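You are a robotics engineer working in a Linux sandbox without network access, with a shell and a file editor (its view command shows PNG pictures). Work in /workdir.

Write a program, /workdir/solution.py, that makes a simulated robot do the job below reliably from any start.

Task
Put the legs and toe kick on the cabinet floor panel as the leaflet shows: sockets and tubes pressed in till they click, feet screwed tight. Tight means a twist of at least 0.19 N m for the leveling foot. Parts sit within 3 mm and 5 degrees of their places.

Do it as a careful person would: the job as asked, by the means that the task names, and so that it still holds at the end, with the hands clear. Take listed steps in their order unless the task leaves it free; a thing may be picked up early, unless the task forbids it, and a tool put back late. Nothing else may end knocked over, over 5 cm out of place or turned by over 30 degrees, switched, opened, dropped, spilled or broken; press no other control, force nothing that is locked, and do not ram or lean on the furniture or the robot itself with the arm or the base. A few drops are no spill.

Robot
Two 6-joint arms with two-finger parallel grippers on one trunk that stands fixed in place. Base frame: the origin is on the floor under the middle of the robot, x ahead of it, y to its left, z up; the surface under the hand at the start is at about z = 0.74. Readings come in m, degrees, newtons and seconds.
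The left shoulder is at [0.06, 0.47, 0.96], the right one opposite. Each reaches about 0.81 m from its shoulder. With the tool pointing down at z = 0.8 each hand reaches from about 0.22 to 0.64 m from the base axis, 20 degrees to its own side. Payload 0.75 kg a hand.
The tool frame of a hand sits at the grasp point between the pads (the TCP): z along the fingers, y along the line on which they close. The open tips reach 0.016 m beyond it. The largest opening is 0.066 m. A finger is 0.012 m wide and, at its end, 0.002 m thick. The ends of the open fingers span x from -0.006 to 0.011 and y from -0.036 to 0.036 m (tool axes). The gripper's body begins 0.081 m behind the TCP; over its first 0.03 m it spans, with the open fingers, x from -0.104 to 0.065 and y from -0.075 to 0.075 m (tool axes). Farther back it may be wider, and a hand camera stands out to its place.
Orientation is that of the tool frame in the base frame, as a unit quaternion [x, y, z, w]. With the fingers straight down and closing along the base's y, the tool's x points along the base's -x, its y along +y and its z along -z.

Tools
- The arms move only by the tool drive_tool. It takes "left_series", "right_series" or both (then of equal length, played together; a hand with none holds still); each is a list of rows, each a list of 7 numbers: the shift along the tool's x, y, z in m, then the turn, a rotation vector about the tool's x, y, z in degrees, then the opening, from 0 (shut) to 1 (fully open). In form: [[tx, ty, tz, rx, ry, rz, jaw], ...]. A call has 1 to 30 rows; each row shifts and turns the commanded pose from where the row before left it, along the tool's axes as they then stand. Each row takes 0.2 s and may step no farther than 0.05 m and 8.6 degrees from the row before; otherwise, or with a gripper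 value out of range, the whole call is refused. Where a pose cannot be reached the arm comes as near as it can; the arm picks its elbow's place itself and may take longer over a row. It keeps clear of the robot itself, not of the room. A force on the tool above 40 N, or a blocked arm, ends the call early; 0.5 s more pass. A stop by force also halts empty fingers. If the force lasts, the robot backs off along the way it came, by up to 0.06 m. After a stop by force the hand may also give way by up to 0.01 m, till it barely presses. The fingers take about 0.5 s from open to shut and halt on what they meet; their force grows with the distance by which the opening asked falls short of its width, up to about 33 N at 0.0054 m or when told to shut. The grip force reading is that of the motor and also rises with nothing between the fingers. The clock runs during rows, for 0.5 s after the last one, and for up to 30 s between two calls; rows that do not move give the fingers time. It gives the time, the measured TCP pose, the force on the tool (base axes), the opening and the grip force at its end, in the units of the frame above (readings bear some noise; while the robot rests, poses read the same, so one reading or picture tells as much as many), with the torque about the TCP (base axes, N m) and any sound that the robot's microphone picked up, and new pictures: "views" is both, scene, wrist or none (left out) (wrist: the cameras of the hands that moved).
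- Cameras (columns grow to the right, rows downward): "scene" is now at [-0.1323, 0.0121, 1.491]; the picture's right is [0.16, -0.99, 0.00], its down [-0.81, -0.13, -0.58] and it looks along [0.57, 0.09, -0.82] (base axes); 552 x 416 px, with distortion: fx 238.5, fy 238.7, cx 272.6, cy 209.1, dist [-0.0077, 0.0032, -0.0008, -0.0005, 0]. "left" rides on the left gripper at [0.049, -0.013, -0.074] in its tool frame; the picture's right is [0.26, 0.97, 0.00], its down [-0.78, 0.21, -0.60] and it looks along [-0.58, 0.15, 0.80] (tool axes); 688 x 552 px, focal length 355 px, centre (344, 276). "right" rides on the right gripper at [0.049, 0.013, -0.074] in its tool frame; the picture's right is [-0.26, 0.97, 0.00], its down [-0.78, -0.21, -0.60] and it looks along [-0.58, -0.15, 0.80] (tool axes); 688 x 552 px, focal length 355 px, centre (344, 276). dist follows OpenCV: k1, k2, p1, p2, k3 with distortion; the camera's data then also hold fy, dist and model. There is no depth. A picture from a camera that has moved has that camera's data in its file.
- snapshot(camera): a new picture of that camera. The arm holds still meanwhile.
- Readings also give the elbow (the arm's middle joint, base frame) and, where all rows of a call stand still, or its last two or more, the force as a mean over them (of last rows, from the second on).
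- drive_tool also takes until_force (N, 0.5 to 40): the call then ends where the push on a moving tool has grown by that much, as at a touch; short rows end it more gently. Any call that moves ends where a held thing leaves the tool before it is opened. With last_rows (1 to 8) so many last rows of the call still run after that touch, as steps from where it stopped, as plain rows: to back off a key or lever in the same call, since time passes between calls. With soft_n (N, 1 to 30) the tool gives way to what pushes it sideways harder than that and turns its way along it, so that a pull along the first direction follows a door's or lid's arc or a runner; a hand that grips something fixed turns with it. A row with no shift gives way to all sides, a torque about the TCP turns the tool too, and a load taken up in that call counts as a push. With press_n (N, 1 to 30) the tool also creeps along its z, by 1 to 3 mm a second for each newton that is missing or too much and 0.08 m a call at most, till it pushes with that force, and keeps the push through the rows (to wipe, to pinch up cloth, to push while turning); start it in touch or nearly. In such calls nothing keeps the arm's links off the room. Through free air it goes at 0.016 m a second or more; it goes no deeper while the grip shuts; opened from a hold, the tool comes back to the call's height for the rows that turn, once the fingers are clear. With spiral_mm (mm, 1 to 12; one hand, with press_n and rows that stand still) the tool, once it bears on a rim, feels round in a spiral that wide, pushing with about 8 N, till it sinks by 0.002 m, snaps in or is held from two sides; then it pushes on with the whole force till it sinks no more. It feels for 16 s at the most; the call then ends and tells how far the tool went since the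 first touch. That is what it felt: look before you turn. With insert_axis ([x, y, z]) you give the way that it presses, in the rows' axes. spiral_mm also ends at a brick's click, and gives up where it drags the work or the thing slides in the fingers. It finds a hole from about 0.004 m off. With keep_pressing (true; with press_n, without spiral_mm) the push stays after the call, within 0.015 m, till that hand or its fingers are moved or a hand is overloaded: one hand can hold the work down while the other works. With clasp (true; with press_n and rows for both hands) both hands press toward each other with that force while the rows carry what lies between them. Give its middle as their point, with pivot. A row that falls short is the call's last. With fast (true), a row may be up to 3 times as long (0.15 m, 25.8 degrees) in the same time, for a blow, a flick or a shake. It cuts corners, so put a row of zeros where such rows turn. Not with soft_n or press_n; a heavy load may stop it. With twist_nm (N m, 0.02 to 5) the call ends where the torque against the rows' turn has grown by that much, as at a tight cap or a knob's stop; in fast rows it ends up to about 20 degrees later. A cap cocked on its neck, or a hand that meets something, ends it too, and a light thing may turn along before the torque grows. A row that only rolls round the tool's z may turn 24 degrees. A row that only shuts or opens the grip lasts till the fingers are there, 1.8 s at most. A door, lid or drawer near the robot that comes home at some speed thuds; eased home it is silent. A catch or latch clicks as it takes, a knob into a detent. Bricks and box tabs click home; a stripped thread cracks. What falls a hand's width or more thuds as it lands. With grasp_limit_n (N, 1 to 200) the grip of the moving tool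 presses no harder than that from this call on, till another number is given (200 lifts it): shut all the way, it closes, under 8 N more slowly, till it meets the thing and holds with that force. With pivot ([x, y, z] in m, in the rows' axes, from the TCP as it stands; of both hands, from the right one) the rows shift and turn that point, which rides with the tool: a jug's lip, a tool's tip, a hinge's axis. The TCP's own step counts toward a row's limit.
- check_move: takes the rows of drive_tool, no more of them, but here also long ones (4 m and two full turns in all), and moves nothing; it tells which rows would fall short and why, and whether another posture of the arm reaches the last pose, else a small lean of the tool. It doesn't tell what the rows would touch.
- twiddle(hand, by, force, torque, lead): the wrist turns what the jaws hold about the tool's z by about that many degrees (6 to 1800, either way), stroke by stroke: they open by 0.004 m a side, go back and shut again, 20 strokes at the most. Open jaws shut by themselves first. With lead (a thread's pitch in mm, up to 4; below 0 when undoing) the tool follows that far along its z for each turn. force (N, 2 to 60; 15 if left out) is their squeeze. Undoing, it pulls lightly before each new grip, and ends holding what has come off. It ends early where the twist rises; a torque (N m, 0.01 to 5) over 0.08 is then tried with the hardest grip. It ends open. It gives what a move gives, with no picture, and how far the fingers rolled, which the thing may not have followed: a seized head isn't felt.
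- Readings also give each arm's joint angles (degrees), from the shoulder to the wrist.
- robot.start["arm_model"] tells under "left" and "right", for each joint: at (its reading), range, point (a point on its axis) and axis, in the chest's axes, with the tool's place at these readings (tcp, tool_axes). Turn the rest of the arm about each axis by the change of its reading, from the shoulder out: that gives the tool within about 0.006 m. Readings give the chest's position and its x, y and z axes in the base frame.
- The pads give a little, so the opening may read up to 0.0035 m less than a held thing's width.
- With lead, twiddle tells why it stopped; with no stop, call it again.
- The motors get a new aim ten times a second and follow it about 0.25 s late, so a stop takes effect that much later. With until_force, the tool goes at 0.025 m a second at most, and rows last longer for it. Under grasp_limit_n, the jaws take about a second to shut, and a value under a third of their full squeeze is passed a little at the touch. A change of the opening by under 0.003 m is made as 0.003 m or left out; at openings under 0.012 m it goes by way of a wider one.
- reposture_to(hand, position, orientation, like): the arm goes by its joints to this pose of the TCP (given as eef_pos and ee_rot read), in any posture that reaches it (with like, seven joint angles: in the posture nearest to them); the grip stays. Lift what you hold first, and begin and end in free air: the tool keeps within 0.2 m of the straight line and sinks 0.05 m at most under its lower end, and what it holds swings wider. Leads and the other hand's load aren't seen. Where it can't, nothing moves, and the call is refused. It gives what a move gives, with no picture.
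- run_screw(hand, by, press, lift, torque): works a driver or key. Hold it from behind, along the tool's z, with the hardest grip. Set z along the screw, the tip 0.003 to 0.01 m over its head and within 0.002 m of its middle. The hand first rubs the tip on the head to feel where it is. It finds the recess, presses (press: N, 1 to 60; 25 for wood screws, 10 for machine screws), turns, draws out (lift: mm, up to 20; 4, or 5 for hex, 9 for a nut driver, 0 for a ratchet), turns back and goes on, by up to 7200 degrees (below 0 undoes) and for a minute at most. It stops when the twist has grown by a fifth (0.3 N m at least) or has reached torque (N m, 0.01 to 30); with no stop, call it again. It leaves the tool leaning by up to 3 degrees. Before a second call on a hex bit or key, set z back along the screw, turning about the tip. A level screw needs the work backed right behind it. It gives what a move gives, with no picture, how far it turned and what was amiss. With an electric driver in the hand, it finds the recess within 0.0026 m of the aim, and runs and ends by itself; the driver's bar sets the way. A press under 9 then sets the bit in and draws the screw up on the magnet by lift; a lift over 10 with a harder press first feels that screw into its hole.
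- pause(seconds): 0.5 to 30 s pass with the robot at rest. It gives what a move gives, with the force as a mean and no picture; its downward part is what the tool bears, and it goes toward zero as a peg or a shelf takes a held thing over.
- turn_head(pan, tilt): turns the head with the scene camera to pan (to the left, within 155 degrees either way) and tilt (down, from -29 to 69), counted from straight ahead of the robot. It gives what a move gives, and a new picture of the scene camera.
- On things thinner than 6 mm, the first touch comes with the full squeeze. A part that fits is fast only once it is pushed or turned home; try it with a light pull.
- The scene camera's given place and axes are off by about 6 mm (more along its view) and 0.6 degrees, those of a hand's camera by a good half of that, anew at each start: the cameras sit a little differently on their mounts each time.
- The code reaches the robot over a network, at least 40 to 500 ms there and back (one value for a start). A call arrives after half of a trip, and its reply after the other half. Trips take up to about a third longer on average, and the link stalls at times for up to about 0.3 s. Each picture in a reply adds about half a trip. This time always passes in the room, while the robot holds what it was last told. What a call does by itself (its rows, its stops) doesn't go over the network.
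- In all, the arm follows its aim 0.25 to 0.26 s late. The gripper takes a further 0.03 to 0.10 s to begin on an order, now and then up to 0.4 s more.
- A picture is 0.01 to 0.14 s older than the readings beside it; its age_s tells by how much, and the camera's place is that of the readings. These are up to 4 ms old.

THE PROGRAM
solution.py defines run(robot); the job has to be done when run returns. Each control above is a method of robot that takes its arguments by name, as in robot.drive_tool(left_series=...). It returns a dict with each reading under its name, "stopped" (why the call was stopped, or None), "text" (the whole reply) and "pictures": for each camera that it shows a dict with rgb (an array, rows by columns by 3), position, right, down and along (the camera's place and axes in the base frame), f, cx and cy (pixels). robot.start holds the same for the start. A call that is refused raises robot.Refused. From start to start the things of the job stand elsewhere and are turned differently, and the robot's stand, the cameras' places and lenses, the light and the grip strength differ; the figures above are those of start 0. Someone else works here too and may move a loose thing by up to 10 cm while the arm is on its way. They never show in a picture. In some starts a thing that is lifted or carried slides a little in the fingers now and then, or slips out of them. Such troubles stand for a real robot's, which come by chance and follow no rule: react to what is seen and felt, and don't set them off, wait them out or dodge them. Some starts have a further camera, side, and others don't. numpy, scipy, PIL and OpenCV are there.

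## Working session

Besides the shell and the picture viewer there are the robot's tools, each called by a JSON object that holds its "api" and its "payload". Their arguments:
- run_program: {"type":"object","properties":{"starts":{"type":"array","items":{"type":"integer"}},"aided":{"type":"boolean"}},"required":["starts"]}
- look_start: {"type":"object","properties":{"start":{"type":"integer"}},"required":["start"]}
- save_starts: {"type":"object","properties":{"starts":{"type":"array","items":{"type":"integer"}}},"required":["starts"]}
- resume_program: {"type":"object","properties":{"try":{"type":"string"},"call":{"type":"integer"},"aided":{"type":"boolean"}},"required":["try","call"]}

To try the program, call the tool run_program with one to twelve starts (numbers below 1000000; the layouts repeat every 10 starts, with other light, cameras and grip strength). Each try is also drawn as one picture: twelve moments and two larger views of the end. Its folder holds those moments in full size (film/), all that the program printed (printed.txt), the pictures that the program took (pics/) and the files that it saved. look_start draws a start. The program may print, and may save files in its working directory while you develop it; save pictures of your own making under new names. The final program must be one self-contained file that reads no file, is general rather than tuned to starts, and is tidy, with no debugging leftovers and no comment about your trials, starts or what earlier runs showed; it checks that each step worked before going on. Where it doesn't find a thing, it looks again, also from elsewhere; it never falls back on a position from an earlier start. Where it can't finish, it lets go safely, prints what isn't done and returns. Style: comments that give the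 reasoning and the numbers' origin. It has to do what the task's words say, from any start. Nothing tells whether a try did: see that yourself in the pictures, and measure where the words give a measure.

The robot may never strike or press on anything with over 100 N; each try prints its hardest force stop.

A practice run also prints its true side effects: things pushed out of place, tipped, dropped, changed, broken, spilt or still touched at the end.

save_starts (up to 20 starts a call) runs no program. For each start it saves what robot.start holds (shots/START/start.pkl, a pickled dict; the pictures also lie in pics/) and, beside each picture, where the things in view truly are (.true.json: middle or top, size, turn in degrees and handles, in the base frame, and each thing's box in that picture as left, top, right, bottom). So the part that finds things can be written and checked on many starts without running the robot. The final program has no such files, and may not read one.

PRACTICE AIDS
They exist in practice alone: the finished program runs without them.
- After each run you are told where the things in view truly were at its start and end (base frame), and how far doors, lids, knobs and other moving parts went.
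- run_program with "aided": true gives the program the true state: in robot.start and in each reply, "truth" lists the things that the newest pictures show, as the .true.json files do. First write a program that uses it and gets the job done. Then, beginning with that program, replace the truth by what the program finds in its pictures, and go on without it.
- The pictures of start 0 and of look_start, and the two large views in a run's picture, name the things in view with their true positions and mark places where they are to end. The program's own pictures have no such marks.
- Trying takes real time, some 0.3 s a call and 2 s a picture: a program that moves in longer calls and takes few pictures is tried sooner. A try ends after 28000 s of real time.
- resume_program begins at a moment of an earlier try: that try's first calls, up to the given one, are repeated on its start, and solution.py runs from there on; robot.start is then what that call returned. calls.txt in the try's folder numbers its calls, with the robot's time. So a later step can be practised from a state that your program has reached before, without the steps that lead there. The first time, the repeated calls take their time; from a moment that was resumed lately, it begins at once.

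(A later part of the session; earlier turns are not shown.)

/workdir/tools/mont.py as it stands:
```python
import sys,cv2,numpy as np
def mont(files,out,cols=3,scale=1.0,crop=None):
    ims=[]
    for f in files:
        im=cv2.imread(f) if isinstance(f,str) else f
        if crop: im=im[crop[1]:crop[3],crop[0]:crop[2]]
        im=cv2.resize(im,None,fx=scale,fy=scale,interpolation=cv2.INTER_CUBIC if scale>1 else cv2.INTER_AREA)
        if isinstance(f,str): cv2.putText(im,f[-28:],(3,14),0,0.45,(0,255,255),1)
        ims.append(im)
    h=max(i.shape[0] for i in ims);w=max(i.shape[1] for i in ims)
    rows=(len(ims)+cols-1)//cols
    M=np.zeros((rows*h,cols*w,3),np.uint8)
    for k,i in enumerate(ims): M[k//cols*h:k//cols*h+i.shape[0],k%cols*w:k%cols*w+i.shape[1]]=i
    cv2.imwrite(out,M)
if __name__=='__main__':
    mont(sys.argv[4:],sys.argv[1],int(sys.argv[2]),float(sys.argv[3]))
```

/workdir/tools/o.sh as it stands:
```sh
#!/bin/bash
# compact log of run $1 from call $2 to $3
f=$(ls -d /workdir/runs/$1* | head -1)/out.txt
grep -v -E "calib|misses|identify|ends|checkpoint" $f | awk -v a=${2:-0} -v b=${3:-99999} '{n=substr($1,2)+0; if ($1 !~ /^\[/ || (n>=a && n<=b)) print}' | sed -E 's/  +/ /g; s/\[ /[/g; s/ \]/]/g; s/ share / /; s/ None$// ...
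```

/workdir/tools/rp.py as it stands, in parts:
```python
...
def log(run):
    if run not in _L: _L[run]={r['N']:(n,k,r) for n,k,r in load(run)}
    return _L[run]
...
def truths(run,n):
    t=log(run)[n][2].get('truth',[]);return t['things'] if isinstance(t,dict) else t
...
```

```bash
cd /workdir; tools/o.sh 024_start33 230 345; echo ....; tools/o.sh 024_start33 1140 1195
```

```text
[230 467s] at grasp [-0.1 -0.4 1.3 0.1 -0. -0.3] [-3.4 6.2 0.5]
[231 468s] gripped 0.0304 [-3. 5.6 1.9]
[233 470s] held tube 0.88 n 176 [0.5 -0. -0.2 0.4 -0.4 0.]
[235 474s] held tube 0.88 n 138 [0.3 0. -0.3 -0.1 0.5 0.]
[235 474s] seat 0.91 n 206 [0.8 0.4 0.1 -0. -0. -0.1]
[237 478s] over [-0.3 0.2 5.7 0. 0. 0.]
[239 480s] wiggle [1.9 -0.9 -6.7 -0.1 -0.3 -0.2] [0.1 -0.5 2.9]
[241 483s] straight [1.3 -0.3 8.1 0.2 -0. -0.1] [-0.1 0.6 2.6]
[242 485s] push 12 [0.4878 0.3692 0.8322] [5.5 -0.6 9.8]
[243 486s] push 18 [0.488 0.3692 0.8293] [4.7 -0.7 16.2]
[244 488s] push 24 [0.489 0.3694 0.8285] [6.8 -1.3 24.6] snap
[248 493s] seat 0.88 n 212 [-0.5 0.4 0.1 -0. -0. 0.1]
[248 493s] part tube 0.83 n 87 [-0.5 0. 0.2 -0.1 -0.3 0.]
[248 493s] off [-0.3 -0.1 0.2 0.3 0. -0.]
[248 493s] DONE the tube at the rear left
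[248 493s] == the tube at the front right right 12.3 False 0.0 tilts 0.0 0.0
[251 504s] take tube 0.99 n 156 [1.5 -0.2 -0.2 0.1 0. -0.]
[254 510s] at grasp [-0. -0.2 0. 0. 0.2 0.1] [-0.8 -1.7 0.9]
[255 511s] gripped 0.0294 [-4.5 -5.1 2.8]
[257 512s] held tube 0.99 n 158 [-0.7 0. -0.8 0.1 -0.3 0.]
[259 515s] held tube 0.95 n 121 [0.1 0. 0.2 0. 0.3 -0.]
[261 519s] down [0.3 -0.4 0.8 0.2 -0.2 -0.1] [0.5 1.8 3.4]
[263 522s] == the tube at the front right left 8.0 True 0.0 tilts 30.0 60.0
[266 535s] take tube 0.96 n 192 [-0.5 0.8 -0.3 0.4 -0. -0.]
[269 540s] at grasp [0.1 -1.8 0.1 0.2 0.3 -0.1] [-2.6 5.9 2.7]
[270 541s] gripped 0.0304 [-1.6 5.2 1.6]
[272 542s] held tube 0.84 n 147 [-0.1 -0.1 -0.2 1.8 -0.1 0.1]
[273 548s] TROUBLE stopped in row 23 (left hand): the held thing left the tool; the commanded pose is now the measured one
[277 555s] panel [(90, 0.61), (246, 0.95)]
[277 555s] board [(20, 0.66)]
[281 568s] == the tube at the front right right 13.3 False 0.0 tilts 10.0 10.0
[284 581s] take tube 0.95 n 185 [0.9 0.5 -0.7 -0. -0. -0.]
[287 587s] at grasp [0.4 -1. 1.7 -0.2 -0.1 -0.3] [5.5 8.2 -2.4]
[288 588s] gripped 0.0294 [5. 8.9 0.4]
[290 589s] held tube 0.95 n 157 [-1. 0.2 -1.1 1.4 -0.5 0.2]
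[292 592s] held tube 0.88 n 92 [0. -0.5 -2.8 0.4 40.5 2.1]
[292 592s] TROUBLE the tube has slid too far in the fingers
[299 607s] TROUBLE stopped in row 22 (right hand): the force on the tool passed its limit at 40 N (the readings are from after the stop); the commanded pose is now the me
[303 615s] panel [(87, 0.61), (245, 0.95)]
[303 615s] board [(19, 0.65)]
[303 615s] forgotten foot [0.345 -0.1025 0.757]
[315 641s] == the tube at the front right right 1.5 True 0.0 tilts 20.0 20.0
[319 656s] take tube 0.95 n 201 [1.8 0.7 0.5 0.4 -0.1 -0.]
[321 660s] at grasp [-0.5 -0.6 -1.2 -0. -0.4 -0.2] [-1.4 -0.5 1.9]
[322 661s] gripped 0.0304 [-2.1 -2.3 1.9]
[324 662s] held tube 0.95 n 206 [-0.4 0. 0. 0.5 -0.2 0.]
[326 665s] held tube 0.95 n 178 [-0. -0. -0. 0.1 0.5 -0.]
[326 665s] seat 0.92 n 369 [0.3 -0.4 0.1 0. -0. 0.]
[328 669s] over [-0.5 0.1 8.7 0. 0. 0.]
[330 672s] wiggle [0.4 -5. -13.8 -0.8 -0.4 0.4] [1.3 3.4 2.5]
[332 675s] straight [0.1 -1.4 7.7 0.1 -0.3 -0.] [-2.5 -3. 3.]
[333 677s] push 12 [0.3308 0.1041 0.8317] [4.5 10.1 12.5]
[334 679s] push 18 [0.3314 0.1044 0.831] [4.2 7.4 22.4] snap
[338 685s] seat 0.87 n 408 [0. -0.1 0.2 0.1 -0.1 0.]
[338 685s] part tube 0.92 n 121 [-0.4 -0.4 0.2 0.4 -0.2 -0.]
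[338 685s] off [-0.2 -0.1 0.2 0.5 0. 0.]
[338 685s] DONE the tube at the front right
[338 685s] == the tube at the front left right 12.2 False 0.0 tilts 0.0 0.0
[340 688s] take tube 0.16 n 25 [-4. -8.7 -0.2 0. -0. -19.1]
[340 688s] TROUBLE the tube is not where it was
[344 696s] panel [(71, 0.56), (254, 0.95)]
[344 696s] board [(20, 0.66)]
 File "solution.py", line 2309, in work
 if self.advance(seat):
 ~~~~~~~~~~~~^^^^^^
 File "solution.py", line 2276, in advance
 self.take(carry)
 ~~~~~~~~~^^^^^^^
 File "solution.py", line 1638, in take
 part.pose = self.sight_board(part, part.pose, [0.005, 0.005, 0.001, 0.3, 0.3, 1], steps(0.012, 0.002))
 ~~~~~~~~~~~~~~~~^^^^^^^^^^^^^^^^^^^^^^^^^^^^^^^^^^^^^^^^^^^^^^^^^^^^^^^^^^^^^^^^^^^^^^^^^^
 File "solution.py", line 1685, in sight_board
 raise Trouble("the board is not where it was")
<run_path>.Trouble: the board is not where it was

During handling of the above exception, another exception occurred:

Traceback (most recent call last):
 File "solution.py", line 2450, in run
 try: _run(_Logged(robot))
 ~~~~^^^^^^^^^^^^^^^^
 File "solution.py", line 2337, in run
 job.work()
 ~~~~~~~~^^
 File "solution.py", line 2318, in work
 trace("TROUBLE", trouble)
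 ~~~~~^^^^^^^^^^^^^^^^^^^^
 File "solution.py", line 2381, in trace
 if _TR[0]>=MAX_TROUBLE: raise RuntimeError('too many troubles')
 ^^^^^^^^^^^^^^^^^^^^^^^^^^^^^^^^^^^^^^^
RuntimeError: too many troubles

....
[1140 1957s] push 24 [0.334 0.3791 0.8782] [2.4 -0.2 31.5]
[1144 1963s] true sock t0 [0.747, 0.786] foot [0.336, 0.368, 0.845] y-35 [-91.0]
[1144 1963s] seat 0.86 n 245 [-0.2 -0. -0.3 -0. -0. -0.1]
[1144 1963s] part foot 0.86 n 239 [-0.2 -0.3 -0.1 0. 0.1 -0.]
[1144 1963s] off [-0.4 -0.6 0.7 0.4 0. 0.]
[1144 1963s] DONE the foot at the front left
[1146 1966s] true ('panel', [0.397, 0.231, 0.749], -92, 0) ('clip', [0.327, 0.368, 0.803], -91, 0) ('clip', [0.318, 0.099, 0.803], -93, 0) ('board', [0.636, 0.148, 0.789]
[1146 1966s] seat 0.81 n 740 [-0.2 -0.5 -0.6 0. -0. -0.]
[1146 1966s] part clip 0.77 n 100 [0.5 0.2 -1. -0.4 0.3 -0.3]
[1146 1966s] clip miss 1.6 -1.2 1 left [-2.7 -15. 16.1 0. 160. 0.]
[1149 1974s] nudged 0.0307 0.0305 [-0.5 1. -0.1 -0.2 -0.1 -0.3]
[1153 1978s] true ('panel', [0.397, 0.231, 0.749], -92, 0) ('clip', [0.327, 0.368, 0.803], -91, 0) ('clip', [0.318, 0.099, 0.803], -93, 0) ('board', [0.636, 0.148, 0.789]
[1153 1978s] seat 0.82 n 754 [0.3 0.1 -0.7 -0.1 -0.1 0.]
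[1153 1978s] part clip 0.77 n 98 [0.1 0. -0.1 -0.3 0.2 -0.1]
[1153 1978s] clip miss 1.6 -1.2 1 left [-2.7 -15. 16.1 0. 160. 0.]
[1156 1985s] nudged 0.0307 0.0319 [0.9 0.8 2.5 0.1 0.1 -0.]
[1160 1990s] true ('panel', [0.397, 0.231, 0.749], -92, 0) ('clip', [0.327, 0.368, 0.803], -91, 0) ('clip', [0.318, 0.099, 0.803], -93, 0) ('board', [0.636, 0.148, 0.789]
[1160 1990s] seat 0.81 n 749 [-0.3 -0.3 -1. -0. -0.1 -0.]
[1160 1990s] part clip 0.77 n 98 [0. -0. -0.1 -0.1 0.1 0.1]
[1160 1990s] clip miss 1.5 -1.1 1 left [-2.7 -15. 16.1 0. 160. 0.]
[1164 1998s] nudged 0.032 0.0322 [-1. -0. 1.6 -0.1 -0. -0.2]
[1168 2003s] true ('panel', [0.397, 0.231, 0.749], -92, 0) ('clip', [0.327, 0.368, 0.803], -91, 0) ('clip', [0.318, 0.099, 0.803], -92, 0) ('board', [0.636, 0.148, 0.789]
[1168 2003s] seat 0.82 n 751 [0.1 -0.1 -1. -0.1 -0.1 -0.1]
[1168 2003s] part clip 0.77 n 99 [0.1 -0. -0. -0. 0.1 0.7]
[1168 2003s] clip miss 1.0 -0.4 1 left [-2.7 -15. 16.1 0. 160. 0.]
[1170 2007s] true ('panel', [0.397, 0.231, 0.749], -92, 0) ('clip', [0.327, 0.368, 0.803], -91, 0) ('clip', [0.318, 0.099, 0.803], -92, 0) ('board', [0.636, 0.148, 0.789]
[1170 2007s] seat 0.85 n 646 [-0.4 0.7 -0.3 0. -0.1 0.2]
[1170 2007s] part clip 0.76 n 98 [0.6 0.4 -0.1 -0.3 0.2 0.2]
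[1170 2007s] clip miss 0.5 0.4 1 left [1.3 -15.2 16.1 -20.9 158.8 3.7]
[1170 2007s] == the board left 0.3 True 0 tilts 0.0 0.0
[1172 2013s] true ('panel', [0.397, 0.231, 0.749], -92, 0) ('clip', [0.327, 0.368, 0.803], -91, 0) ('clip', [0.318, 0.099, 0.803], -92, 0) ('board', [0.636, 0.148, 0.789]
[1172 2013s] head 0.85 n 309 [-0.5 -0.3 -0.1 0. 0. -0.]
[1172 2013s] held board 0.53 n 23 [-1. 1.4 -0.1 0.1 0. -0.4]
[1172 2013s] TROUBLE the board is not where it was
[1176 2019s] true ('panel', [0.397, 0.231, 0.749], -92, 0) ('clip', [0.327, 0.368, 0.803], -91, 0) ('clip', [0.318, 0.099, 0.803], -92, 0) ('board', [0.636, 0.148, 0.789]
[1176 2019s] panel [(78, 0.54), (269, 0.85)]
[1176 2019s] board [(23, 0.7)]
[1178 2026s] true ('panel', [0.397, 0.231, 0.749], -92, 0) ('clip', [0.327, 0.368, 0.803], -91, 0) ('clip', [0.318, 0.099, 0.803], -92, 0) ('board', [0.636, 0.148, 0.789]
[1178 2026s] seat 0.82 n 755 [-0.6 -0.4 -0.6 -0. -0.1 -0.1]
[1178 2026s] part clip 0.78 n 92 [-0. 0. -0.1 -0. 0.1 -0.1]
[1178 2026s] clip miss 1.1 -0.5 1 left [-2.7 -15. 16.1 0. 160. 0.]
[1181 2033s] nudged 0.031 0.0309 [-1.5 -1.9 1.3 0.2 0.1 -0.1]
[1185 2037s] true ('panel', [0.397, 0.231, 0.749], -92, 0) ('clip', [0.327, 0.368, 0.803], -91, 0) ('clip', [0.318, 0.098, 0.803], -89, 0) ('board', [0.636, 0.148, 0.789]
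[1185 2037s] seat 0.82 n 753 [-0.2 0. -0.9 -0. -0. 0.1]
[1185 2037s] part clip 0.80 n 115 [-0.2 -0.4 0.2 -0. 0.1 2.9]
[1185 2037s] clip miss -1.1 2.4 1 left [-2.7 -15. 16.1 0. 160. 0.]
[1187 2040s] true ('panel', [0.397, 0.231, 0.749], -92, 0) ('clip', [0.327, 0.368, 0.803], -91, 0) ('clip', [0.318, 0.098, 0.803], -89, 0) ('board', [0.636, 0.148, 0.789]
[1187 2040s] seat 0.82 n 758 [0.4 -0. -0.9 -0. -0.1 -0.]
[1187 2040s] part clip 0.80 n 100 [-0.2 -0.1 0.1 0.2 0.2 -0.1]
[1187 2040s] clip miss -1.1 2.4 -1 left [-2.7 15. 16.1 0. 160. 0.]
[1189 2043s] true ('panel', [0.397, 0.231, 0.749], -92, 0) ('clip', [0.327, 0.368, 0.803], -91, 0) ('clip', [0.318, 0.098, 0.803], -89, 0) ('board', [0.636, 0.148, 0.789]
[1189 2043s] seat 0.85 n 639 [0.1 0.3 -0.6 0. -0.1 -0.]
[1189 2043s] part clip 0.77 n 101 [0.2 0.1 -0.2 -0.2 0.1 -0.]
[1189 2043s] clip miss 0.5 0.4 1 left [1.3 -15.2 16.1 -20.9 158.8 3.7]
[1189 2043s] == the board left 1.1 True -5 tilts 10.0 10.0
[1191 2049s] true ('panel', [0.397, 0.231, 0.749], -92, 0) ('clip', [0.327, 0.368, 0.803], -91, 0) ('clip', [0.318, 0.098, 0.803], -89, 0) ('board', [0.636, 0.148, 0.789]
[1191 2049s] head 0.86 n 312 [-0.5 -0.1 -0.2 0. 0. 0.]
[1191 2049s] held board 0.55 n 23 [-0.2 0.1 0. 0. 0. -0.2]
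[1191 2049s] TROUBLE the board is not where it was
[1191 2049s] Traceback (most recent call last):
 File "solution.py", line 2309, in work
 if self.advance(seat):
 ~~~~~~~~~~~~^^^^^^
 File "solution.py", line 2276, in advance
 self.take(carry)
 ~~~~~~~~~^^^^^^^
 File "solution.py", line 1638, in take
 part.pose = self.sight_board(part, part.pose, [0.005, 0.005, 0.001, 0.3, 0.3, 1], steps(0.012, 0.002))
 ~~~~~~~~~~~~~~~~^^^^^^^^^^^^^^^^^^^^^^^^^^^^^^^^^^^^^^^^^^^^^^^^^^^^^^^^^^^^^^^^^^^^^^^^^^
 File "solution.py", line 1685, in sight_board
 raise Trouble("the board is not where it was")
<run_path>.Trouble: the board is not where it was

During handling of the above exception, another exception occurred:

Traceback (most recent call last):
 File "solution.py", line 2450, in run
 try: _run(_Logged(robot))
 ~~~~^^^^^^^^^^^^^^^^
 File "solution.py", line 2337, in run
 job.work()
 ~~~~~~~~^^
 File "solution.py", line 2318, in work
 trace("TROUBLE", trouble)
 ~~~~~^^^^^^^^^^^^^^^^^^^^
 File "solution.py", line 2381, in trace
 if _TR[0]>=MAX_TROUBLE: raise RuntimeError('too many troubles')
 ^^^^^^^^^^^^^^^^^^^^^^^^^^^^^^^^^^^^^^^
RuntimeError: too many troubles

[1191 2049s] real 3036 cpu 145
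```

```bash
cd /workdir; cat > /tmp/a.py <<'EOF'
import cv2,numpy as np
a=cv2.imread('/workdir/runs/024_start33/d1172held.jpg');b=cv2.imread('/workdir/runs/024_start33/d0292held.jpg')
a=cv2.resize(a[60:300,130:450],None,fx=3,fy=3,interpolation=cv2.INTER_CUBIC)
b=cv2.resize(b,(897,720))
cv2.imwrite('/tmp/m.png',np.hstack([a,b]))
EOF
python3 /tmp/a.py; cat src/30_vision.py
```

```text
# ---------------------------------------------------------------------------
# Seeing: shapes are fitted to the edges in a picture
# ---------------------------------------------------------------------------

GAMMA = 2.2


class View:
    """A picture with the pose of its camera. `hidden` marks the fingers."""

    def __init__(self, picture, pose):
        # Lenses blur the light, not the coded values: edges lie true in the former.
        self.light = cv2.GaussianBlur((picture["rgb"].astype(np.float32) / 255) ** GAMMA, (0, 0), 0.6)
        self.rgb = 255 * self.light ** (1 / GAMMA)
        self.pose = pose
        self.focal = np.array([picture["f"], picture.get("fy", picture["f"])])
        self.centre = np.array([picture["cx"], picture["cy"]]) - 0.5
        self.lens = picture.get("dist")
        self.hidden = np.zeros(self.rgb.shape[:2], bool)
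        self.blurred = lru_cache(lambda blur: cv2.GaussianBlur(self.rgb, (0, 0), blur))

    @property
    def eye(self):
        return self.pose[:3, 3]

    def project(self, points):
        """Pixels of points; those behind or far beside the camera land outside."""
        local = (points - self.eye) @ self.pose[:3, :3]
        xy = local[..., :2] / np.maximum(local[..., 2:], 1e-4)
        if self.lens is not None:
            k1, k2, p1, p2, k3 = self.lens
            x, y = np.clip(xy[..., 0], -2, 2), np.clip(xy[..., 1], -2, 2)
            r = x * x + y * y
            xy = xy * (1 + r * (k1 + r * (k2 + r * k3)))[..., None] + np.stack(
                [2 * p1 * x * y + p2 * (r + 2 * x * x), p1 * (r + 2 * y * y) + 2 * p2 * x * y], -1)
        return xy * self.focal + self.centre

    def shows(self, pixels, border=4):
        height, width = self.hidden.shape
        inside = np.all((pixels > border) & (pixels < [width - 1 - border, height - 1 - border]), -1)
        return inside & ~lookup(self.hidden, pixels)


def lookup(image, pixels):
    u = np.clip(pixels[..., 0] + 0.5, 0, image.shape[1] - 1).astype(int)
    v = np.clip(pixels[..., 1] + 0.5, 0, image.shape[0] - 1).astype(int)
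    return image[v, u]


def cast(eye, rays, things):
    """What unit rays meet first: distance, colour and index of the thing (-1: the table)."""
    depth = np.full(len(rays), np.inf)
    colour, owner = np.tile(np.array(WOOD, float), (len(rays), 1)), np.full(len(rays), -1)
    for index, thing in enumerate(things):
        near = np.nonzero(norm(np.cross(rays, thing.middle - eye)) < thing.kind.radius)[0]
        if not len(near):
            continue
        R = thing.pose[:3, :3]
        local_eye, local_rays = (eye - thing.pose[:3, 3]) @ R, rays[near] @ R
        for solid in thing.kind.solids:
            t, normal, paint = solid.hit(local_eye, local_rays)
            first = t < depth[near]
            # The light comes from above: walls are about 0.6 times as bright as tops.
            shade = 0.6 + 0.4 * np.maximum(normal[first] @ R[2], -0.3)
            depth[near[first]], colour[near[first]], owner[near[first]] = t[first], paint[first] * shade[:, None], index
    return depth, colour, owner


@dataclass
class Edges:
    """Points on the edges that a view should show."""
    points: np.ndarray
    normals: np.ndarray     # across the edge, in the picture
    change: np.ndarray      # of the colour along the normal

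    @property
    def trust(self):
        """Faint edges, as between two black faces, come and go with the light."""
        return np.clip(norm(self.change) / 130, 0, 1) ** 1.5


def expected_edges(view, things, others=(), spacing=3.0):
    """The visible edges of `things`, about `spacing` pixels apart."""
    pieces = []
    for thing in things:
        eye = apply(inv(thing.pose), view.eye[None])[0]
        step = spacing * norm(thing.middle - view.eye) / view.focal[0]
        pieces += [(apply(thing.pose, points), along @ thing.pose[:3, :3].T)
                   for solid in thing.kind.solids for points, along in solid.edges(eye, step)]
    points, along = map(np.concatenate, zip(*pieces))
    keep = view.shows(view.project(points))
    points, along = points[keep], along[keep]
    rays, reach = unit(points - view.eye), norm(points - view.eye)
    across = unit(np.cross(rays, along)) * 0.8 / view.focal[0]
    depth, colour, owner = cast(view.eye, unit(np.concatenate([rays, rays + across, rays - across])), [*things, *others])
    depth, colour, owner = depth.reshape(3, -1), colour.reshape(3, -1, 3), owner.reshape(3, -1)
    pixels = view.project(points)
    tangents = unit(view.project(points + 1e-4 * along) - pixels)
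    normals = tangents[:, ::-1] * [1, -1]
    normals *= np.sign(np.sum(normals * (view.project(points + across * reach[:, None]) - pixels), 1))[:, None]
    # Close under a thing, its shadow takes about half of the table's light.
    colour *= np.where(owner < 0, np.clip(0.55 + (points[:, 2] - TABLE_Z) / 0.05, 0.55, 1), 1)[..., None]
    change = colour[1] - colour[2]
    # Two faces of one colour differ by their light alone, which the hand's shadow may even out.
    plain = (owner[1] == owner[2]) & (norm(unit(colour[1]) - unit(colour[2])) < 1e-3)
    change[plain] = unit(change[plain]) * np.minimum(norm(change[plain]), 55)[:, None]
    keep = (depth[0] > reach - 0.0004) & (norm(change) > 20) & (norm(np.cross(rays, along)) > 0.25)
    # A block's hidden and seen edges may coincide in the picture: keep one of them.
    keep[keep] &= np.isin(np.arange(keep.sum()), np.unique(np.round(pixels[keep]), axis=0, return_index=True)[1])
    return Edges(points[keep], normals[keep], change[keep])


def find_edges(view, edges, scale):
    """For each point, how far along its normal the picture has such an edge (NaN: none)."""
    if not len(edges.points):
        return np.zeros(0)
    offsets = span(2 * scale + 2, 0.5)
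    pixels = view.project(edges.points)[:, None] + offsets[:, None] * edges.normals[:, None]
    sideways = edges.normals[:, None, ::-1] * [1, -1]
    light = sum(cv2.remap(view.light, (pixels + k * sideways).astype(np.float32), None, cv2.INTER_LINEAR,
                          borderMode=cv2.BORDER_REPLICATE) for k in (-1.2, 0, 1.2)) / 3

    def rise(profile):
        """Over 2 pixels, as a share of the expected change."""
        level = np.einsum("nsc,nc->ns", profile, edges.change) / norm(edges.change)[:, None] ** 2
        return level[:, 4:] - level[:, :-4]

    steep, strength, offsets = rise(light), rise(255 * light ** (1 / GAMMA))[:, 1:-1], offsets[3:-3]
    left, mid, right = steep[:, :-2], steep[:, 1:-1], steep[:, 2:]
    peak = (mid > left) & (mid >= right) & (strength > 0.1) & ~lookup(view.hidden, pixels[:, 3:-3])
    merit = peak * np.minimum(strength, 0.6) * np.exp(-0.5 * (offsets / scale) ** 2)
    best = np.arange(len(merit)), merit.argmax(1)
    fine = 0.25 * (left[best] - right[best]) / np.minimum(left[best] - 2 * mid[best] + right[best], -1e-12)
    return np.where(merit[best] > 0, offsets[best[1]] + fine, np.nan)


@dataclass
class Fit:
    move: np.ndarray        # takes the things to where they are seen
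    found: float            # edge points that the pictures confirm, weighed by their trust
    sought: float
    spread: np.ndarray      # standard errors, along and about the frame's axes

    @property
    def share(self):
        return self.found / max(self.sought, 1)

    @property
    def merit(self):
        return self.found - 0.7 * (self.sought - self.found)


def fit(views, things, others, frame, sigma, scales=(4, 2, 1.2), start=np.eye(4)):
    """Move `things` as one body so that their edges meet those in the views.

    `sigma` tells how far they may be off along and about the axes of `frame`;
    `scales` are the search widths of the rounds, in pixels."""
    sigma = np.asarray(sigma, float)
    step = to_step(inv(frame) @ start @ frame)
    for scale in scales:
        here = frame @ from_step(step)
        moved = [thing.moved(here @ inv(frame)) for thing in things]
        slopes, gaps, trusts = [], [], []
        for view in views:
            edges = expected_edges(view, moved, others)
            pixels = view.project(edges.points)
            pull = np.stack([np.sum((view.project(edges.points + 1e-5 * axis) - pixels) * edges.normals, 1)
                             for axis in frame[:3, :3].T], 1) / 1e-5
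            lever = (edges.points - here[:3, 3]) @ frame[:3, :3]
            slopes.append(np.hstack([pull, np.radians(np.cross(lever, pull))]))
            gaps.append(find_edges(view, edges, scale))
            trusts.append(edges.trust)
        gap, trust = np.concatenate(gaps), np.concatenate(trusts)
        seen = ~np.isnan(gap)
        J, gap = np.concatenate(slopes)[seen] * sigma, gap[seen]
        change = np.zeros(6)
        for width in np.array([2, 1, 0.6, 0.4, 0.4]) * scale:
            # Neighbouring points err together, so each counts as good to a pixel only.
            weight = trust[seen] * (1 + ((gap - J @ change) / width) ** 2) ** -2 / max(1, scale / 2) ** 2
            information = J.T @ (J * weight[:, None]) + np.eye(6)
            change = np.linalg.solve(information, J.T @ (gap * weight) - step / sigma)
        step = step + change * sigma
    return Fit(frame @ from_step(step) @ inv(frame), trust[seen] @ (np.abs(gap - J @ change) < scale * 0.8), trust.sum(),
               np.sqrt(np.diag(inv(information))) * sigma)


def best_moves(view, things, others, moves, blur, count):
    """Those of many small moves that lay the things' edges best on the picture's, and how well."""
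    edges = expected_edges(view, things, others, spacing=2 * blur)
    if not len(edges.points):
        return moves[:1], [0.0]
    smooth = view.blurred(blur)
    pixels = view.project(apply(moves, edges.points))
    step = blur * edges.normals
    rise = np.sum((lookup(smooth, pixels + step) - lookup(smooth, pixels - step)) * unit(edges.change), -1)
    merit = (np.clip(rise / norm(edges.change), -0.4, 0.4) - 0.12) * view.shows(pixels) @ edges.trust
    chosen = []
    for index in np.argsort(-merit)[:300]:
        if all(norm(pixels[index] - pixels[other]).mean() > 2 * blur for other in chosen):
            chosen.append(index)
        if len(chosen) == count:
            break
    return moves[chosen], merit[chosen]


def search(views, things, others, frame, sigma, steps, blur=3.0, count=3):
    """Like fit, from the best of many steps of `frame` in the first view."""
    moves, _ = best_moves(views[0], things, others, frame @ from_step(steps) @ inv(frame), blur, count)
    return max((fit(views, things, others, frame, sigma, (2 * blur, blur, 2, 1.2), move) for move in moves),
               key=lambda result: result.merit)
```

View /tmp/m.png

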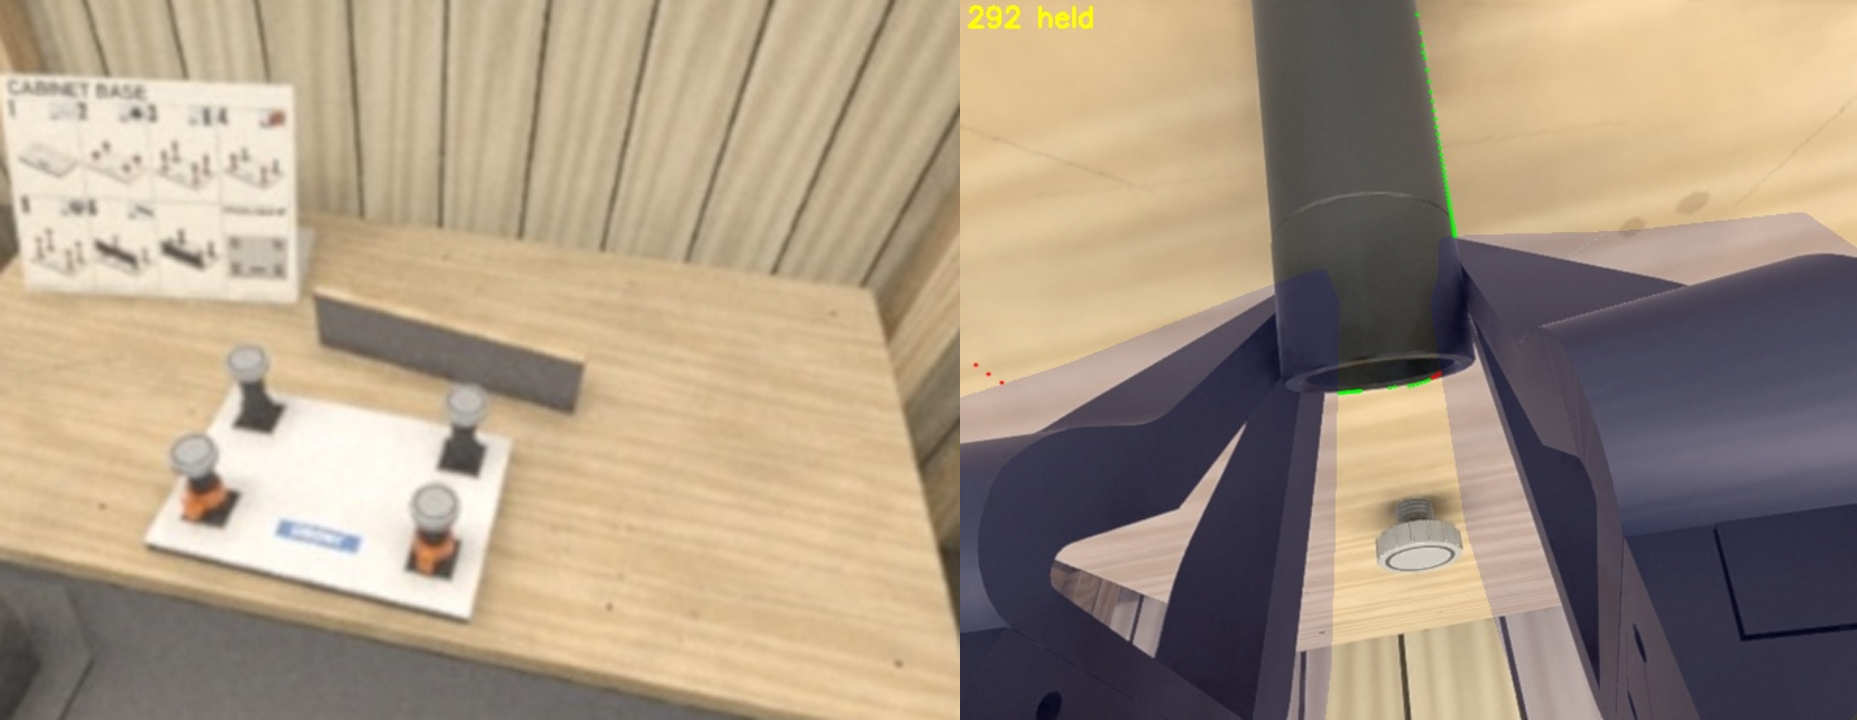

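```bash
cd /workdir; cat dev/truth.py; cat tools/lib.py; cat > /tmp/a.py <<'EOF'
exec(open('/workdir/tools/rp.py').read())
run='024_start33'
L=log(run)
for n in list(range(270,304)):
    nm,k,r=L[n]
    T=[t for t in truths(run,n) if 'tube' in t['name'] and abs(t['centre'][2]-.806)>.002]
    print(n,nm,r.get('stopped') and r['stopped'][:50],r.get('heard'),r.get('left_finger_gap'),r.get('right_finger_gap'),[(t['centre'],t['tilt'],int(t['yaw'])) for t in T])
EOF
python3 /tmp/a.py | cut -c1-220
```

```text
KINDS={'socket':SOCKET,'tube':TUBE,'clip':CLIP,'foot':FOOT,'board':BOARD,'panel':PANEL}
def true_thing(t):
    k=KINDS[t['name'].split()[-1]];c=t['centre'];y=t['yaw']
    if k is PANEL: return Thing(k,shift(c[0],c[1],PANEL_Z)@turn('z',y+90))
    if k is TUBE and t['tilt']>45: R=turn('z',y-90)@turn('y',90)
    elif k is CLIP: R=turn('z',y+90)
    elif k is BOARD: R=turn('z',y+90)
    else: R=turn('z',y)
    return Thing(k,shift(c[0],c[1],t['foot_top_z'][0])@k.rest(R))
def true_world(layout,arms=()):
    import json,glob
    T={}
    for st in (layout,layout+10):
      for f in glob.glob(f'/workdir/shots/{st}/pics/*.true.json'):
        for t in json.load(open(f))['things']:
            if not any(k[0]==t['name'] and np.hypot(k[1]-t['centre'][0],k[2]-t['centre'][1])<.02 for k in T): T[(t['name'],*t['centre'][:2])]=t
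    W=World(list(arms));A=[true_thing(t) for t in T.values()];W.panel=[a for a in A if a.kind is PANEL][0];W.loose=[a for a in A if a.kind is not PANEL]
    W.obstacles=[Thing(Kind('leaflet',[Block((340,450),(130,540),(-18,270),WHITE)]),W.panel.pose)]
    W.table=grid(np.arange(.26,.8,.02),np.arange(-.35,.8,.02),[TABLE_Z]);return W
import glob,pickle,sys,time
sys.path.insert(0,'/workdir/tools')
for _f in sorted(glob.glob('/workdir/src/[0-8]*.py')): exec(compile(open(_f).read(),_f,'exec'))
from mont import mont
np.set_printoptions(precision=4,suppress=True,linewidth=200)
def draw(view,things,others=(),zoom=1,box=None,spacing=3):
    im=np.clip(view.rgb[...,::-1],0,255).astype(np.uint8).copy()
    im=(255*(im/255.)**.75).astype(np.uint8)
    im[view.hidden]=im[view.hidden]*.8+[40,0,0]
    e=expected_edges(view,things,others,spacing) if things else None
    if box=='auto':
        u=view.project(e.points);c=(u.min(0)+u.max(0))/2;r=np.ptp(u,axis=0).max()/2+12;box=[int(max(0,c[0]-r)),int(max(0,c[1]-r)),int(c[0]+r),int(c[1]+r)];zoom=zoom/(2*r)
    box=box or [0,0,im.shape[1],im.shape[0]]
    im=cv2.resize(im[box[1]:box[3],box[0]:box[2]],None,fx=zoom,fy=zoom,interpolation=cv2.INTER_CUBIC)
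    if e is not None:
      g=find_edges(view,e,1.2)
      for u,k in zip(view.project(e.points),g):
        cv2.circle(im,tuple(((u-box[:2]+.5)*zoom*16-8).astype(int)),16 if zoom>1.5 else 10,(0,255,0) if abs(k)<.8 else (0,0,255),-1,cv2.LINE_AA,4)
    return im
def dims(make,x0,obs,sigma,iters=6,free=None,scales=(3,2,1.5,1.2,1.2,1.2)):
    """obs: list of [views, pose, others]; fits dims x (mm) and the poses jointly"""
    x=np.array(x0,float);n=len(x)
    for it in range(iters):
        A=np.eye(n)*.05;b=np.zeros(n);sc=scales[min(it,len(scales)-1)];tot=[0,0];K=make(x);Ks=[make(x+np.eye(n)[k]*1e-3) for k in range(n)]
        for o in obs:
            th=Thing(K,o[1]);f=fit(o[0],[th],o[2],at(th.pose),sigma,(sc,));o[1]=f.move@o[1];th=Thing(K,o[1]);Js=[];gs=[];tot[0]+=f.found;tot[1]+=f.sought
            for v in o[0]:
                e=expected_edges(v,[th],o[2]);g=find_edges(v,e,sc);ok=~np.isnan(g)
                if not ok.any(): continue
                eye=apply(inv(th.pose),v.eye[None])[0];step=3*norm(th.middle-v.eye)/v.focal[0]
                allp=lambda K:apply(th.pose,np.concatenate([p for s in K.solids for p,a in s.edges(eye,step)]))
                P0=allp(K)
                from scipy.spatial import cKDTree
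                idx=cKDTree(P0).query(e.points)[1];u=v.project(e.points);cols=[]
                for Kk in Ks:
                    P=allp(Kk);cols.append(np.sum((v.project(P[idx])-u)*e.normals,1)/1e-3 if len(P)==len(P0) else np.zeros(len(u)))
                for k in range(6):
                    d=np.eye(6)[k]*sigma[k]*1e-3;cols.append(np.sum((v.project(apply(at(th.pose)@from_step(d)@inv(at(th.pose)),e.points))-u)*e.normals,1)/1e-3)
                Js.append(np.stack(cols,1)[ok]);gs.append(g[ok])
            J=np.concatenate(Js);g=np.concatenate(gs);w=(1+(g/sc)**2)**-2
            H=J.T@(J*w[:,None]);H[n:,n:]+=np.eye(6);r=J.T@(g*w);S=H[:n,n:]@inv(H[n:,n:])
            A+=H[:n,:n]-S@H[n:,:n];b+=r[:n]-S@r[n:]
        x+=np.linalg.solve(A,b)
    print('dims',x.round(2),'sd',np.sqrt(np.diag(inv(A))).round(2),'share %.2f'%(tot[0]/tot[1]));return x
def load(run):
    run=run if '/' in str(run) else sorted(glob.glob(f'/workdir/runs/{run}*'))[0]
    f=open(run+'/log.pk','rb');L=[]
    while True:
        try: L.append(pickle.load(f))
        except EOFError: return L
def pic(r,c): return dict(r['pictures'][c],rgb=cv2.imdecode(r['pictures'][c]['rgb'],1))
def scatter(x,y,title='',size=(480,360),line=False,im=None,lim=None,col=(200,0,0)):
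    if im is None: im=np.full((size[1],size[0],3),255,np.uint8)
    x0,x1,y0,y1=lim or (np.nanmin(x),np.nanmax(x),np.nanmin(y),np.nanmax(y));p=lambda a,b:(int(20+(a-x0)/(x1-x0+1e-12)*(size[0]-40)),int(size[1]-20-(b-y0)/(y1-y0+1e-12)*(size[1]-50)))
    cv2.line(im,p(x0,0),p(x1,0),(200,)*3);cv2.line(im,p(0,y0),p(0,y1),(200,)*3)
    for a,b in zip(x,y):
        if np.isfinite(a+b): cv2.circle(im,p(a,b),2,col,-1)
    cv2.putText(im,f'{title} x {x0:.3g}..{x1:.3g} y {y0:.3g}..{y1:.3g}',(5,15),0,.5,0,1);return im
270 drive_tool None None 0.0304 0.0475 [([0.387, -0.009, 0.755], 90, 85), ([0.285, -0.049, 0.756], 90, -178)]
271 drive_tool None None 0.0304 0.0475 [([0.387, -0.009, 0.755], 90, 85), ([0.285, -0.047, 0.779], 90, -178)]
272 snapshot None None None None [([0.387, -0.009, 0.755], 90, 85), ([0.284, -0.047, 0.778], 90, -178)]
273 drive_tool stopped in row 23 (left hand): the held thing left thud 0.0 0.0475 [([0.387, -0.009, 0.755], 90, 85), ([0.282, 0.008, 0.763], 79, -59)]
274 drive_tool None None 0.0119 0.0475 [([0.387, -0.009, 0.755], 90, 85), ([0.314, -0.062, 0.756], 90, 117)]
275 drive_tool None None 0.0119 0.0594 [([0.387, -0.009, 0.755], 90, 85), ([0.316, -0.067, 0.756], 90, 117)]
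276 drive_tool None None 0.066 0.0594 [([0.387, -0.009, 0.755], 90, 85), ([0.316, -0.067, 0.756], 90, 117)]
277 snapshot None None None None [([0.387, -0.009, 0.755], 90, 85), ([0.316, -0.067, 0.756], 90, 117)]
278 drive_tool None None 0.066 0.0594 [([0.387, -0.009, 0.755], 90, 85), ([0.316, -0.067, 0.756], 90, 117)]
279 snapshot None None None None [([0.387, -0.009, 0.755], 90, 85), ([0.316, -0.067, 0.756], 90, 117)]
280 drive_tool None None 0.066 0.0594 [([0.387, -0.009, 0.755], 90, 85), ([0.316, -0.067, 0.756], 90, 117)]
281 snapshot None None None None [([0.387, -0.009, 0.755], 90, 85), ([0.316, -0.067, 0.756], 90, 117)]
282 drive_tool None None 0.066 0.0594 [([0.387, -0.009, 0.755], 90, 85), ([0.316, -0.067, 0.756], 90, 117)]
283 drive_tool None None 0.066 0.0475 [([0.387, -0.009, 0.755], 90, 85), ([0.316, -0.067, 0.756], 90, 117)]
284 snapshot None None None None [([0.387, -0.009, 0.755], 90, 85), ([0.316, -0.067, 0.756], 90, 117)]
285 drive_tool None None 0.066 0.0475 [([0.387, -0.009, 0.755], 90, 85), ([0.316, -0.067, 0.756], 90, 117)]
286 drive_tool None None 0.066 0.0475 [([0.387, -0.009, 0.755], 90, 85), ([0.316, -0.067, 0.756], 90, 117)]
287 drive_tool None None 0.066 0.0475 [([0.387, -0.009, 0.755], 90, 85), ([0.316, -0.067, 0.756], 90, 117)]
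288 drive_tool None None 0.066 0.0294 [([0.387, -0.01, 0.756], 90, 83), ([0.316, -0.067, 0.756], 90, 117)]
289 drive_tool None None 0.066 0.0294 [([0.386, -0.011, 0.778], 90, 83), ([0.316, -0.067, 0.756], 90, 117)]
290 snapshot None None None None [([0.386, -0.011, 0.778], 90, 83), ([0.316, -0.067, 0.756], 90, 117)]
291 drive_tool None None 0.066 0.0277 [([0.359, -0.201, 0.784], 30, 89), ([0.312, -0.077, 0.756], 90, 94)]
292 snapshot None None None None [([0.359, -0.201, 0.784], 30, 89), ([0.312, -0.077, 0.756], 90, 94)]
293 drive_tool None None 0.066 0.0277 [([0.359, -0.201, 0.784], 31, 88), ([0.312, -0.077, 0.756], 90, 94)]
294 drive_tool None None 0.066 0.0277 [([0.351, -0.207, 0.801], 32, 88), ([0.312, -0.077, 0.756], 90, 94)]
295 drive_tool stopped in row 22 (right hand): the force on the t None 0.066 0.0274 [([0.366, -0.229, 0.785], 16, -126), ([0.312, -0.077, 0.756], 90, 94)]
296 drive_tool None None 0.066 0.0271 [([0.374, -0.226, 0.791], 15, -126), ([0.312, -0.077, 0.756], 90, 94)]
297 drive_tool stopped in row 6 (right hand): the force on the to None 0.066 0.0267 [([0.379, -0.222, 0.785], 13, -132), ([0.312, -0.077, 0.756], 90, 94)]
298 drive_tool None None 0.066 0.0475 [([0.375, -0.227, 0.784], 5, -132), ([0.312, -0.077, 0.756], 90, 94)]
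299 drive_tool None None 0.066 0.0475 [([0.373, -0.231, 0.783], 0, -130), ([0.312, -0.077, 0.756], 90, 94)]
300 drive_tool None None 0.066 0.0475 [([0.373, -0.231, 0.782], 0, -130), ([0.312, -0.077, 0.756], 90, 94)]
301 drive_tool None None 0.066 0.0594 [([0.373, -0.231, 0.782], 0, -130), ([0.312, -0.077, 0.756], 90, 94)]
302 drive_tool None None 0.066 0.0653 [([0.373, -0.231, 0.782], 0, -130), ([0.312, -0.077, 0.756], 90, 94)]
303 snapshot None None None None [([0.373, -0.231, 0.782], 0, -130), ([0.312, -0.077, 0.756], 90, 94)]
```

```bash
cd /workdir; cat > tools/slips.py <<'EOF'
import sys,glob,re,numpy as np
for d in sorted(sum([glob.glob(f'/workdir/runs/{a}*') for a in sys.argv[1:]],[])):
    first=False;o=[];cnt=0
    for l in open(d+'/out.txt'):
        if 'gripped' in l: first=True;cnt+=1
        m=re.match(r'\[(\d+) \S+ held (\w+) share (\S+) n (\d+) \[(.*?)\]',l)
        if m and m[2]!='board':
            v=np.array(m[5].split(),float)
            if np.abs(v[:3]).max()>(3.5 if first else 1.5) or np.abs(v[3:5]).max()>(5 if first else 3) or float(m[3])<.65: o.append(f"{m[1]}{'f' if first else ''} {m[2]} {m[3]} {v.round().astype(int).tolist()}")
            first=False
        if 'left the tool' in l and 'TROUBLE' in l: o.append(l[:6]+' OUT')
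    print(d[-7:],cnt,'; '.join(o))
EOF
python3 tools/slips.py 023 024
```

```text
start20 16 238 tube 0.62 [0, 0, -2, 0, 0, 0]; 413 clip 0.63 [0, 0, 0, 0, 0, 4]; 451f clip 0.59 [1, 1, -1, 0, -3, 2]
start21 20 
start22 20 
start23 19 
start24 19 297f clip 0.61 [0, 0, 1, 0, 0, 0]; 875 foot 0.82 [-2, 0, 0, 1, -21, 7]
start25 20 154 socket 0.63 [0, 0, 0, 0, 0, 0]; 400 clip 0.56 [0, 0, 0, 0, 0, 0]; 416 clip 0.56 [0, 0, 0, 0, 0, 1]; 422 clip 0.59 [1, 0, -1, 0, 1, 0]
start26 16 
start27 1 
start28 2 
start29 20 320 tube 0.55 [0, 0, -4, 0, 0, 0]; 342f clip 0.56 [0, 0, 2, 0, 0, 0]
start30 19 257 tube 0.58 [0, 0, -4, 0, 0, 0]
start31 19 
start32 21 353 clip 0.69 [-1, 0, 2, -1, 0, -2]
start33 21 [273 5 OUT; 292 tube 0.88 [0, 0, -3, 0, 40, 2]; 359f tube 0.45 [0, 0, 0, 1, 0, -3]
start34 20 
start35 22 72 socket 0.62 [0, 0, 0, 0, 0, 0]; 249f tube 0.44 [2, 1, 1, 0, 0, 0]; 254 tube 0.95 [2, 0, 1, -1, 0, 0]; 306 tube 0.57 [0, 0, -2, 0, 0, 0]; 327f clip 0.57 [-1, 0, 0, 0, 0, -15]; 354 clip 0.58 [0, 0, -1, 0, 1, 1]
start36 21 
start37 22 117 socket 0.67 [-2, 0, 1, 0, -8, 0]
start38 20 
start39 11 
```

```bash
cd /workdir; tools/o.sh 024_start35 240 275; echo ...; tools/o.sh 024_start35 940 975 | grep -v true;  echo ....; tools/o.sh 024_start36 218 250
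```

```text
[241 565s] seat 0.92 n 165 [-0.6 0.6 0.7 -0. -0.1 0.]
[241 565s] part tube 0.73 n 62 [-0.2 0.1 -0.4 0.1 -0.2 0.]
[241 565s] off [-0. 0.1 -0.4 0.2 0. -0.]
[241 565s] DONE the tube at the rear left
[241 565s] == the tube at the front right right 9.1 True 0.0 tilts 30.0 60.0
[244 578s] take tube 0.87 n 181 [-1.7 -1.5 -2. 0.1 0.3 0.6]
[246 583s] at grasp [-0. -0.4 0.2 -0.3 0. -0.1] [0.9 -0.4 4.]
[247 585s] gripped 0.03 [1.7 0.9 5.7]
[249 587s] held tube 0.44 n 79 [2.4 0.8 1.4 -0.4 0.3 0.]
[249 587s] TROUBLE the tube can't be made out in the fingers
[254 598s] held tube 0.95 n 166 [2.1 0.4 1.1 -1.4 0.3 0.1]
[256 602s] down [0.8 0.5 0.6 -0.4 -0.3 0.1] [-1.5 -1.6 6.9]
[260 613s] panel [(74, 0.6), (204, 0.96)]
[260 613s] board [(42, 0.87)]
[260 613s] == the tube at the front right right 8.4 False 0.0 tilts 30.0 60.0
[262 621s] take tube 0.92 n 192 [2.3 -1.1 -1.8 -0.1 -0.2 -0.3]
[264 626s] at grasp [0.2 -0.6 0.4 0.1 0.2 0.1] [-2.2 -3.2 5.9]
[265 628s] gripped 0.03 [-2.7 -3.5 2.9]
[267 629s] held tube 0.93 n 165 [1.6 0.1 0.7 0.6 0.5 -0.1]
[269 634s] held tube 0.93 n 180 [0. 0. 0.1 0. 0. -0.]
[271 638s] down [-1.3 0. 0.4 -0.1 0.4 -0.1] [-2.6 -2.2 6.7]
[273 642s] == the tube at the front right right 0.0 True 0.0 tilts 0.0 0.0
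[275 646s] take tube 0.79 n 134 [0.8 1.1 0.2 0.1 -0. 0.]
...
[941 1916s] tighten 0.14 16.2 [-0.1 -0.2 8.7] -114.1
[942 1917s] tighten 0.12 16.1 [-4.6 7.1 8.] -106.7
[943 1918s] tighten 0.09 16.4 [-3.8 8.2 8.4] -99.1
[944 1920s] tighten 0.14 16.1 [1. -1.8 12.3] -91.8
[945 1921s] tighten 0.06 15.9 [0.7 -3.7 12.4] -84.1
[946 1922s] tighten 0.08 16.0 [1.7 -2.4 12.6] -76.7
[947 1923s] tighten 0.09 15.9 [-4.5 7.7 9.3] -68.9
[948 1925s] tighten 0.1 15.4 [3.3 -6.9 13.3] -61.8
[948 1925s] stroke 1.8 18 8 9 0.1 [3.3 -6.9 13.3] [-0.4 0.2 3.3] 0.5
[952 1929s] seat 0.67 n 541 [1.5 -2.7 -1.5 -0.2 -0.3 -0.2]
[952 1929s] part foot 0.84 n 444 [-0.2 0.2 -0. 0. -0. -0.]
[955 1936s] tighten 0.14 15.5 [1.6 -3.1 11.8] -114.7
[956 1937s] tighten 0.15 15.8 [2.5 -5.9 13.2] -107.3
[957 1939s] tighten 0.26 15.9 [2.5 -3.7 11.5] -99.8
[958 1940s] tighten 0.31 15.5 [-4. 7.5 8.3] -92.8
[959 1941s] tighten 0.44 15.8 [4.2 -7.5 11.8] -85.3
[959 1941s] stroke 1.7 18 5 9 0.44 [4.2 -7.5 11.8] [0.5 0.5 1.9] 0.0
[963 1946s] seat 0.67 n 513 [-1.4 2.7 -0.8 0.2 -0.1 0.2]
[963 1946s] part foot 0.83 n 436 [0.1 0.2 -0.9 -0.1 0. -0.]
[963 1946s] TROUBLE out of reach
[970 1962s] panel [(68, 0.56), (228, 0.87)]
[970 1962s] board [(43, 0.88)]
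[972 1969s] seat 0.78 n 601 [0.5 -0.2 0.8 0.1 -0. -0.]
[972 1969s] part foot 0.86 n 209 [-0. -0.6 0.1 0.2 0. -0.]
[972 1969s] off [-0.5 -1. 0.8 0.1 0. 0.]
[972 1969s] screw left 33
....
[220 490s] seat 0.70 n 91 [-3.6 1.6 0. 0. -0. 0.6]
[220 490s] part tube 0.90 n 122 [-0. -0.1 -0.2 0.3 -0.2 0.]
[220 490s] off [0.2 0.2 -0.2 0.4 0. 0.]
[220 490s] DONE the tube at the rear left
[220 490s] == the tube at the front right right 11.6 False 0.0 tilts 30.0 60.0
[223 503s] take tube 0.95 n 197 [-0. 0.4 -1.7 -0. 0. 0.1]
[225 508s] at grasp [0.3 -0.6 0.8 -0.1 0.1 0.1] [0.3 0. 1.1]
[226 510s] gripped 0.0297 [1.2 1.8 4.2]
[228 511s] held tube 0.78 n 137 [-1.2 0.3 0.2 -1.9 1. 0.4]
[228 511s] TROUBLE the tube has slid too far in the fingers
[233 519s] held tube 0.83 n 139 [0.2 -0. -0. -0.1 -0.2 -0.]
[235 523s] down [0.4 -1.6 0.1 -0.2 -0.2 -0.2] [1.2 1.9 4.2]
[239 533s] panel [(91, 0.61), (245, 0.93)]
[239 533s] board [(70, 1.0)]
[239 533s] == the tube at the front right left 7.9 False 0.0 tilts 30.0 60.0
[241 542s] take tube 0.91 n 187 [-1.6 0.1 -1.1 0.5 0.2 0.5]
[244 548s] at grasp [-0.3 -1.6 0.2 0. 0.3 1.] [-2.1 5.8 1.4]
[245 550s] gripped 0.0301 [-2.4 5.2 1.8]
[247 551s] held tube 0.88 n 142 [1. -0.1 -1.5 3. -0.1 0.1]
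[249 557s] held tube 0.93 n 186 [0.1 -0. 0.1 0. 0.1 -0.]
```

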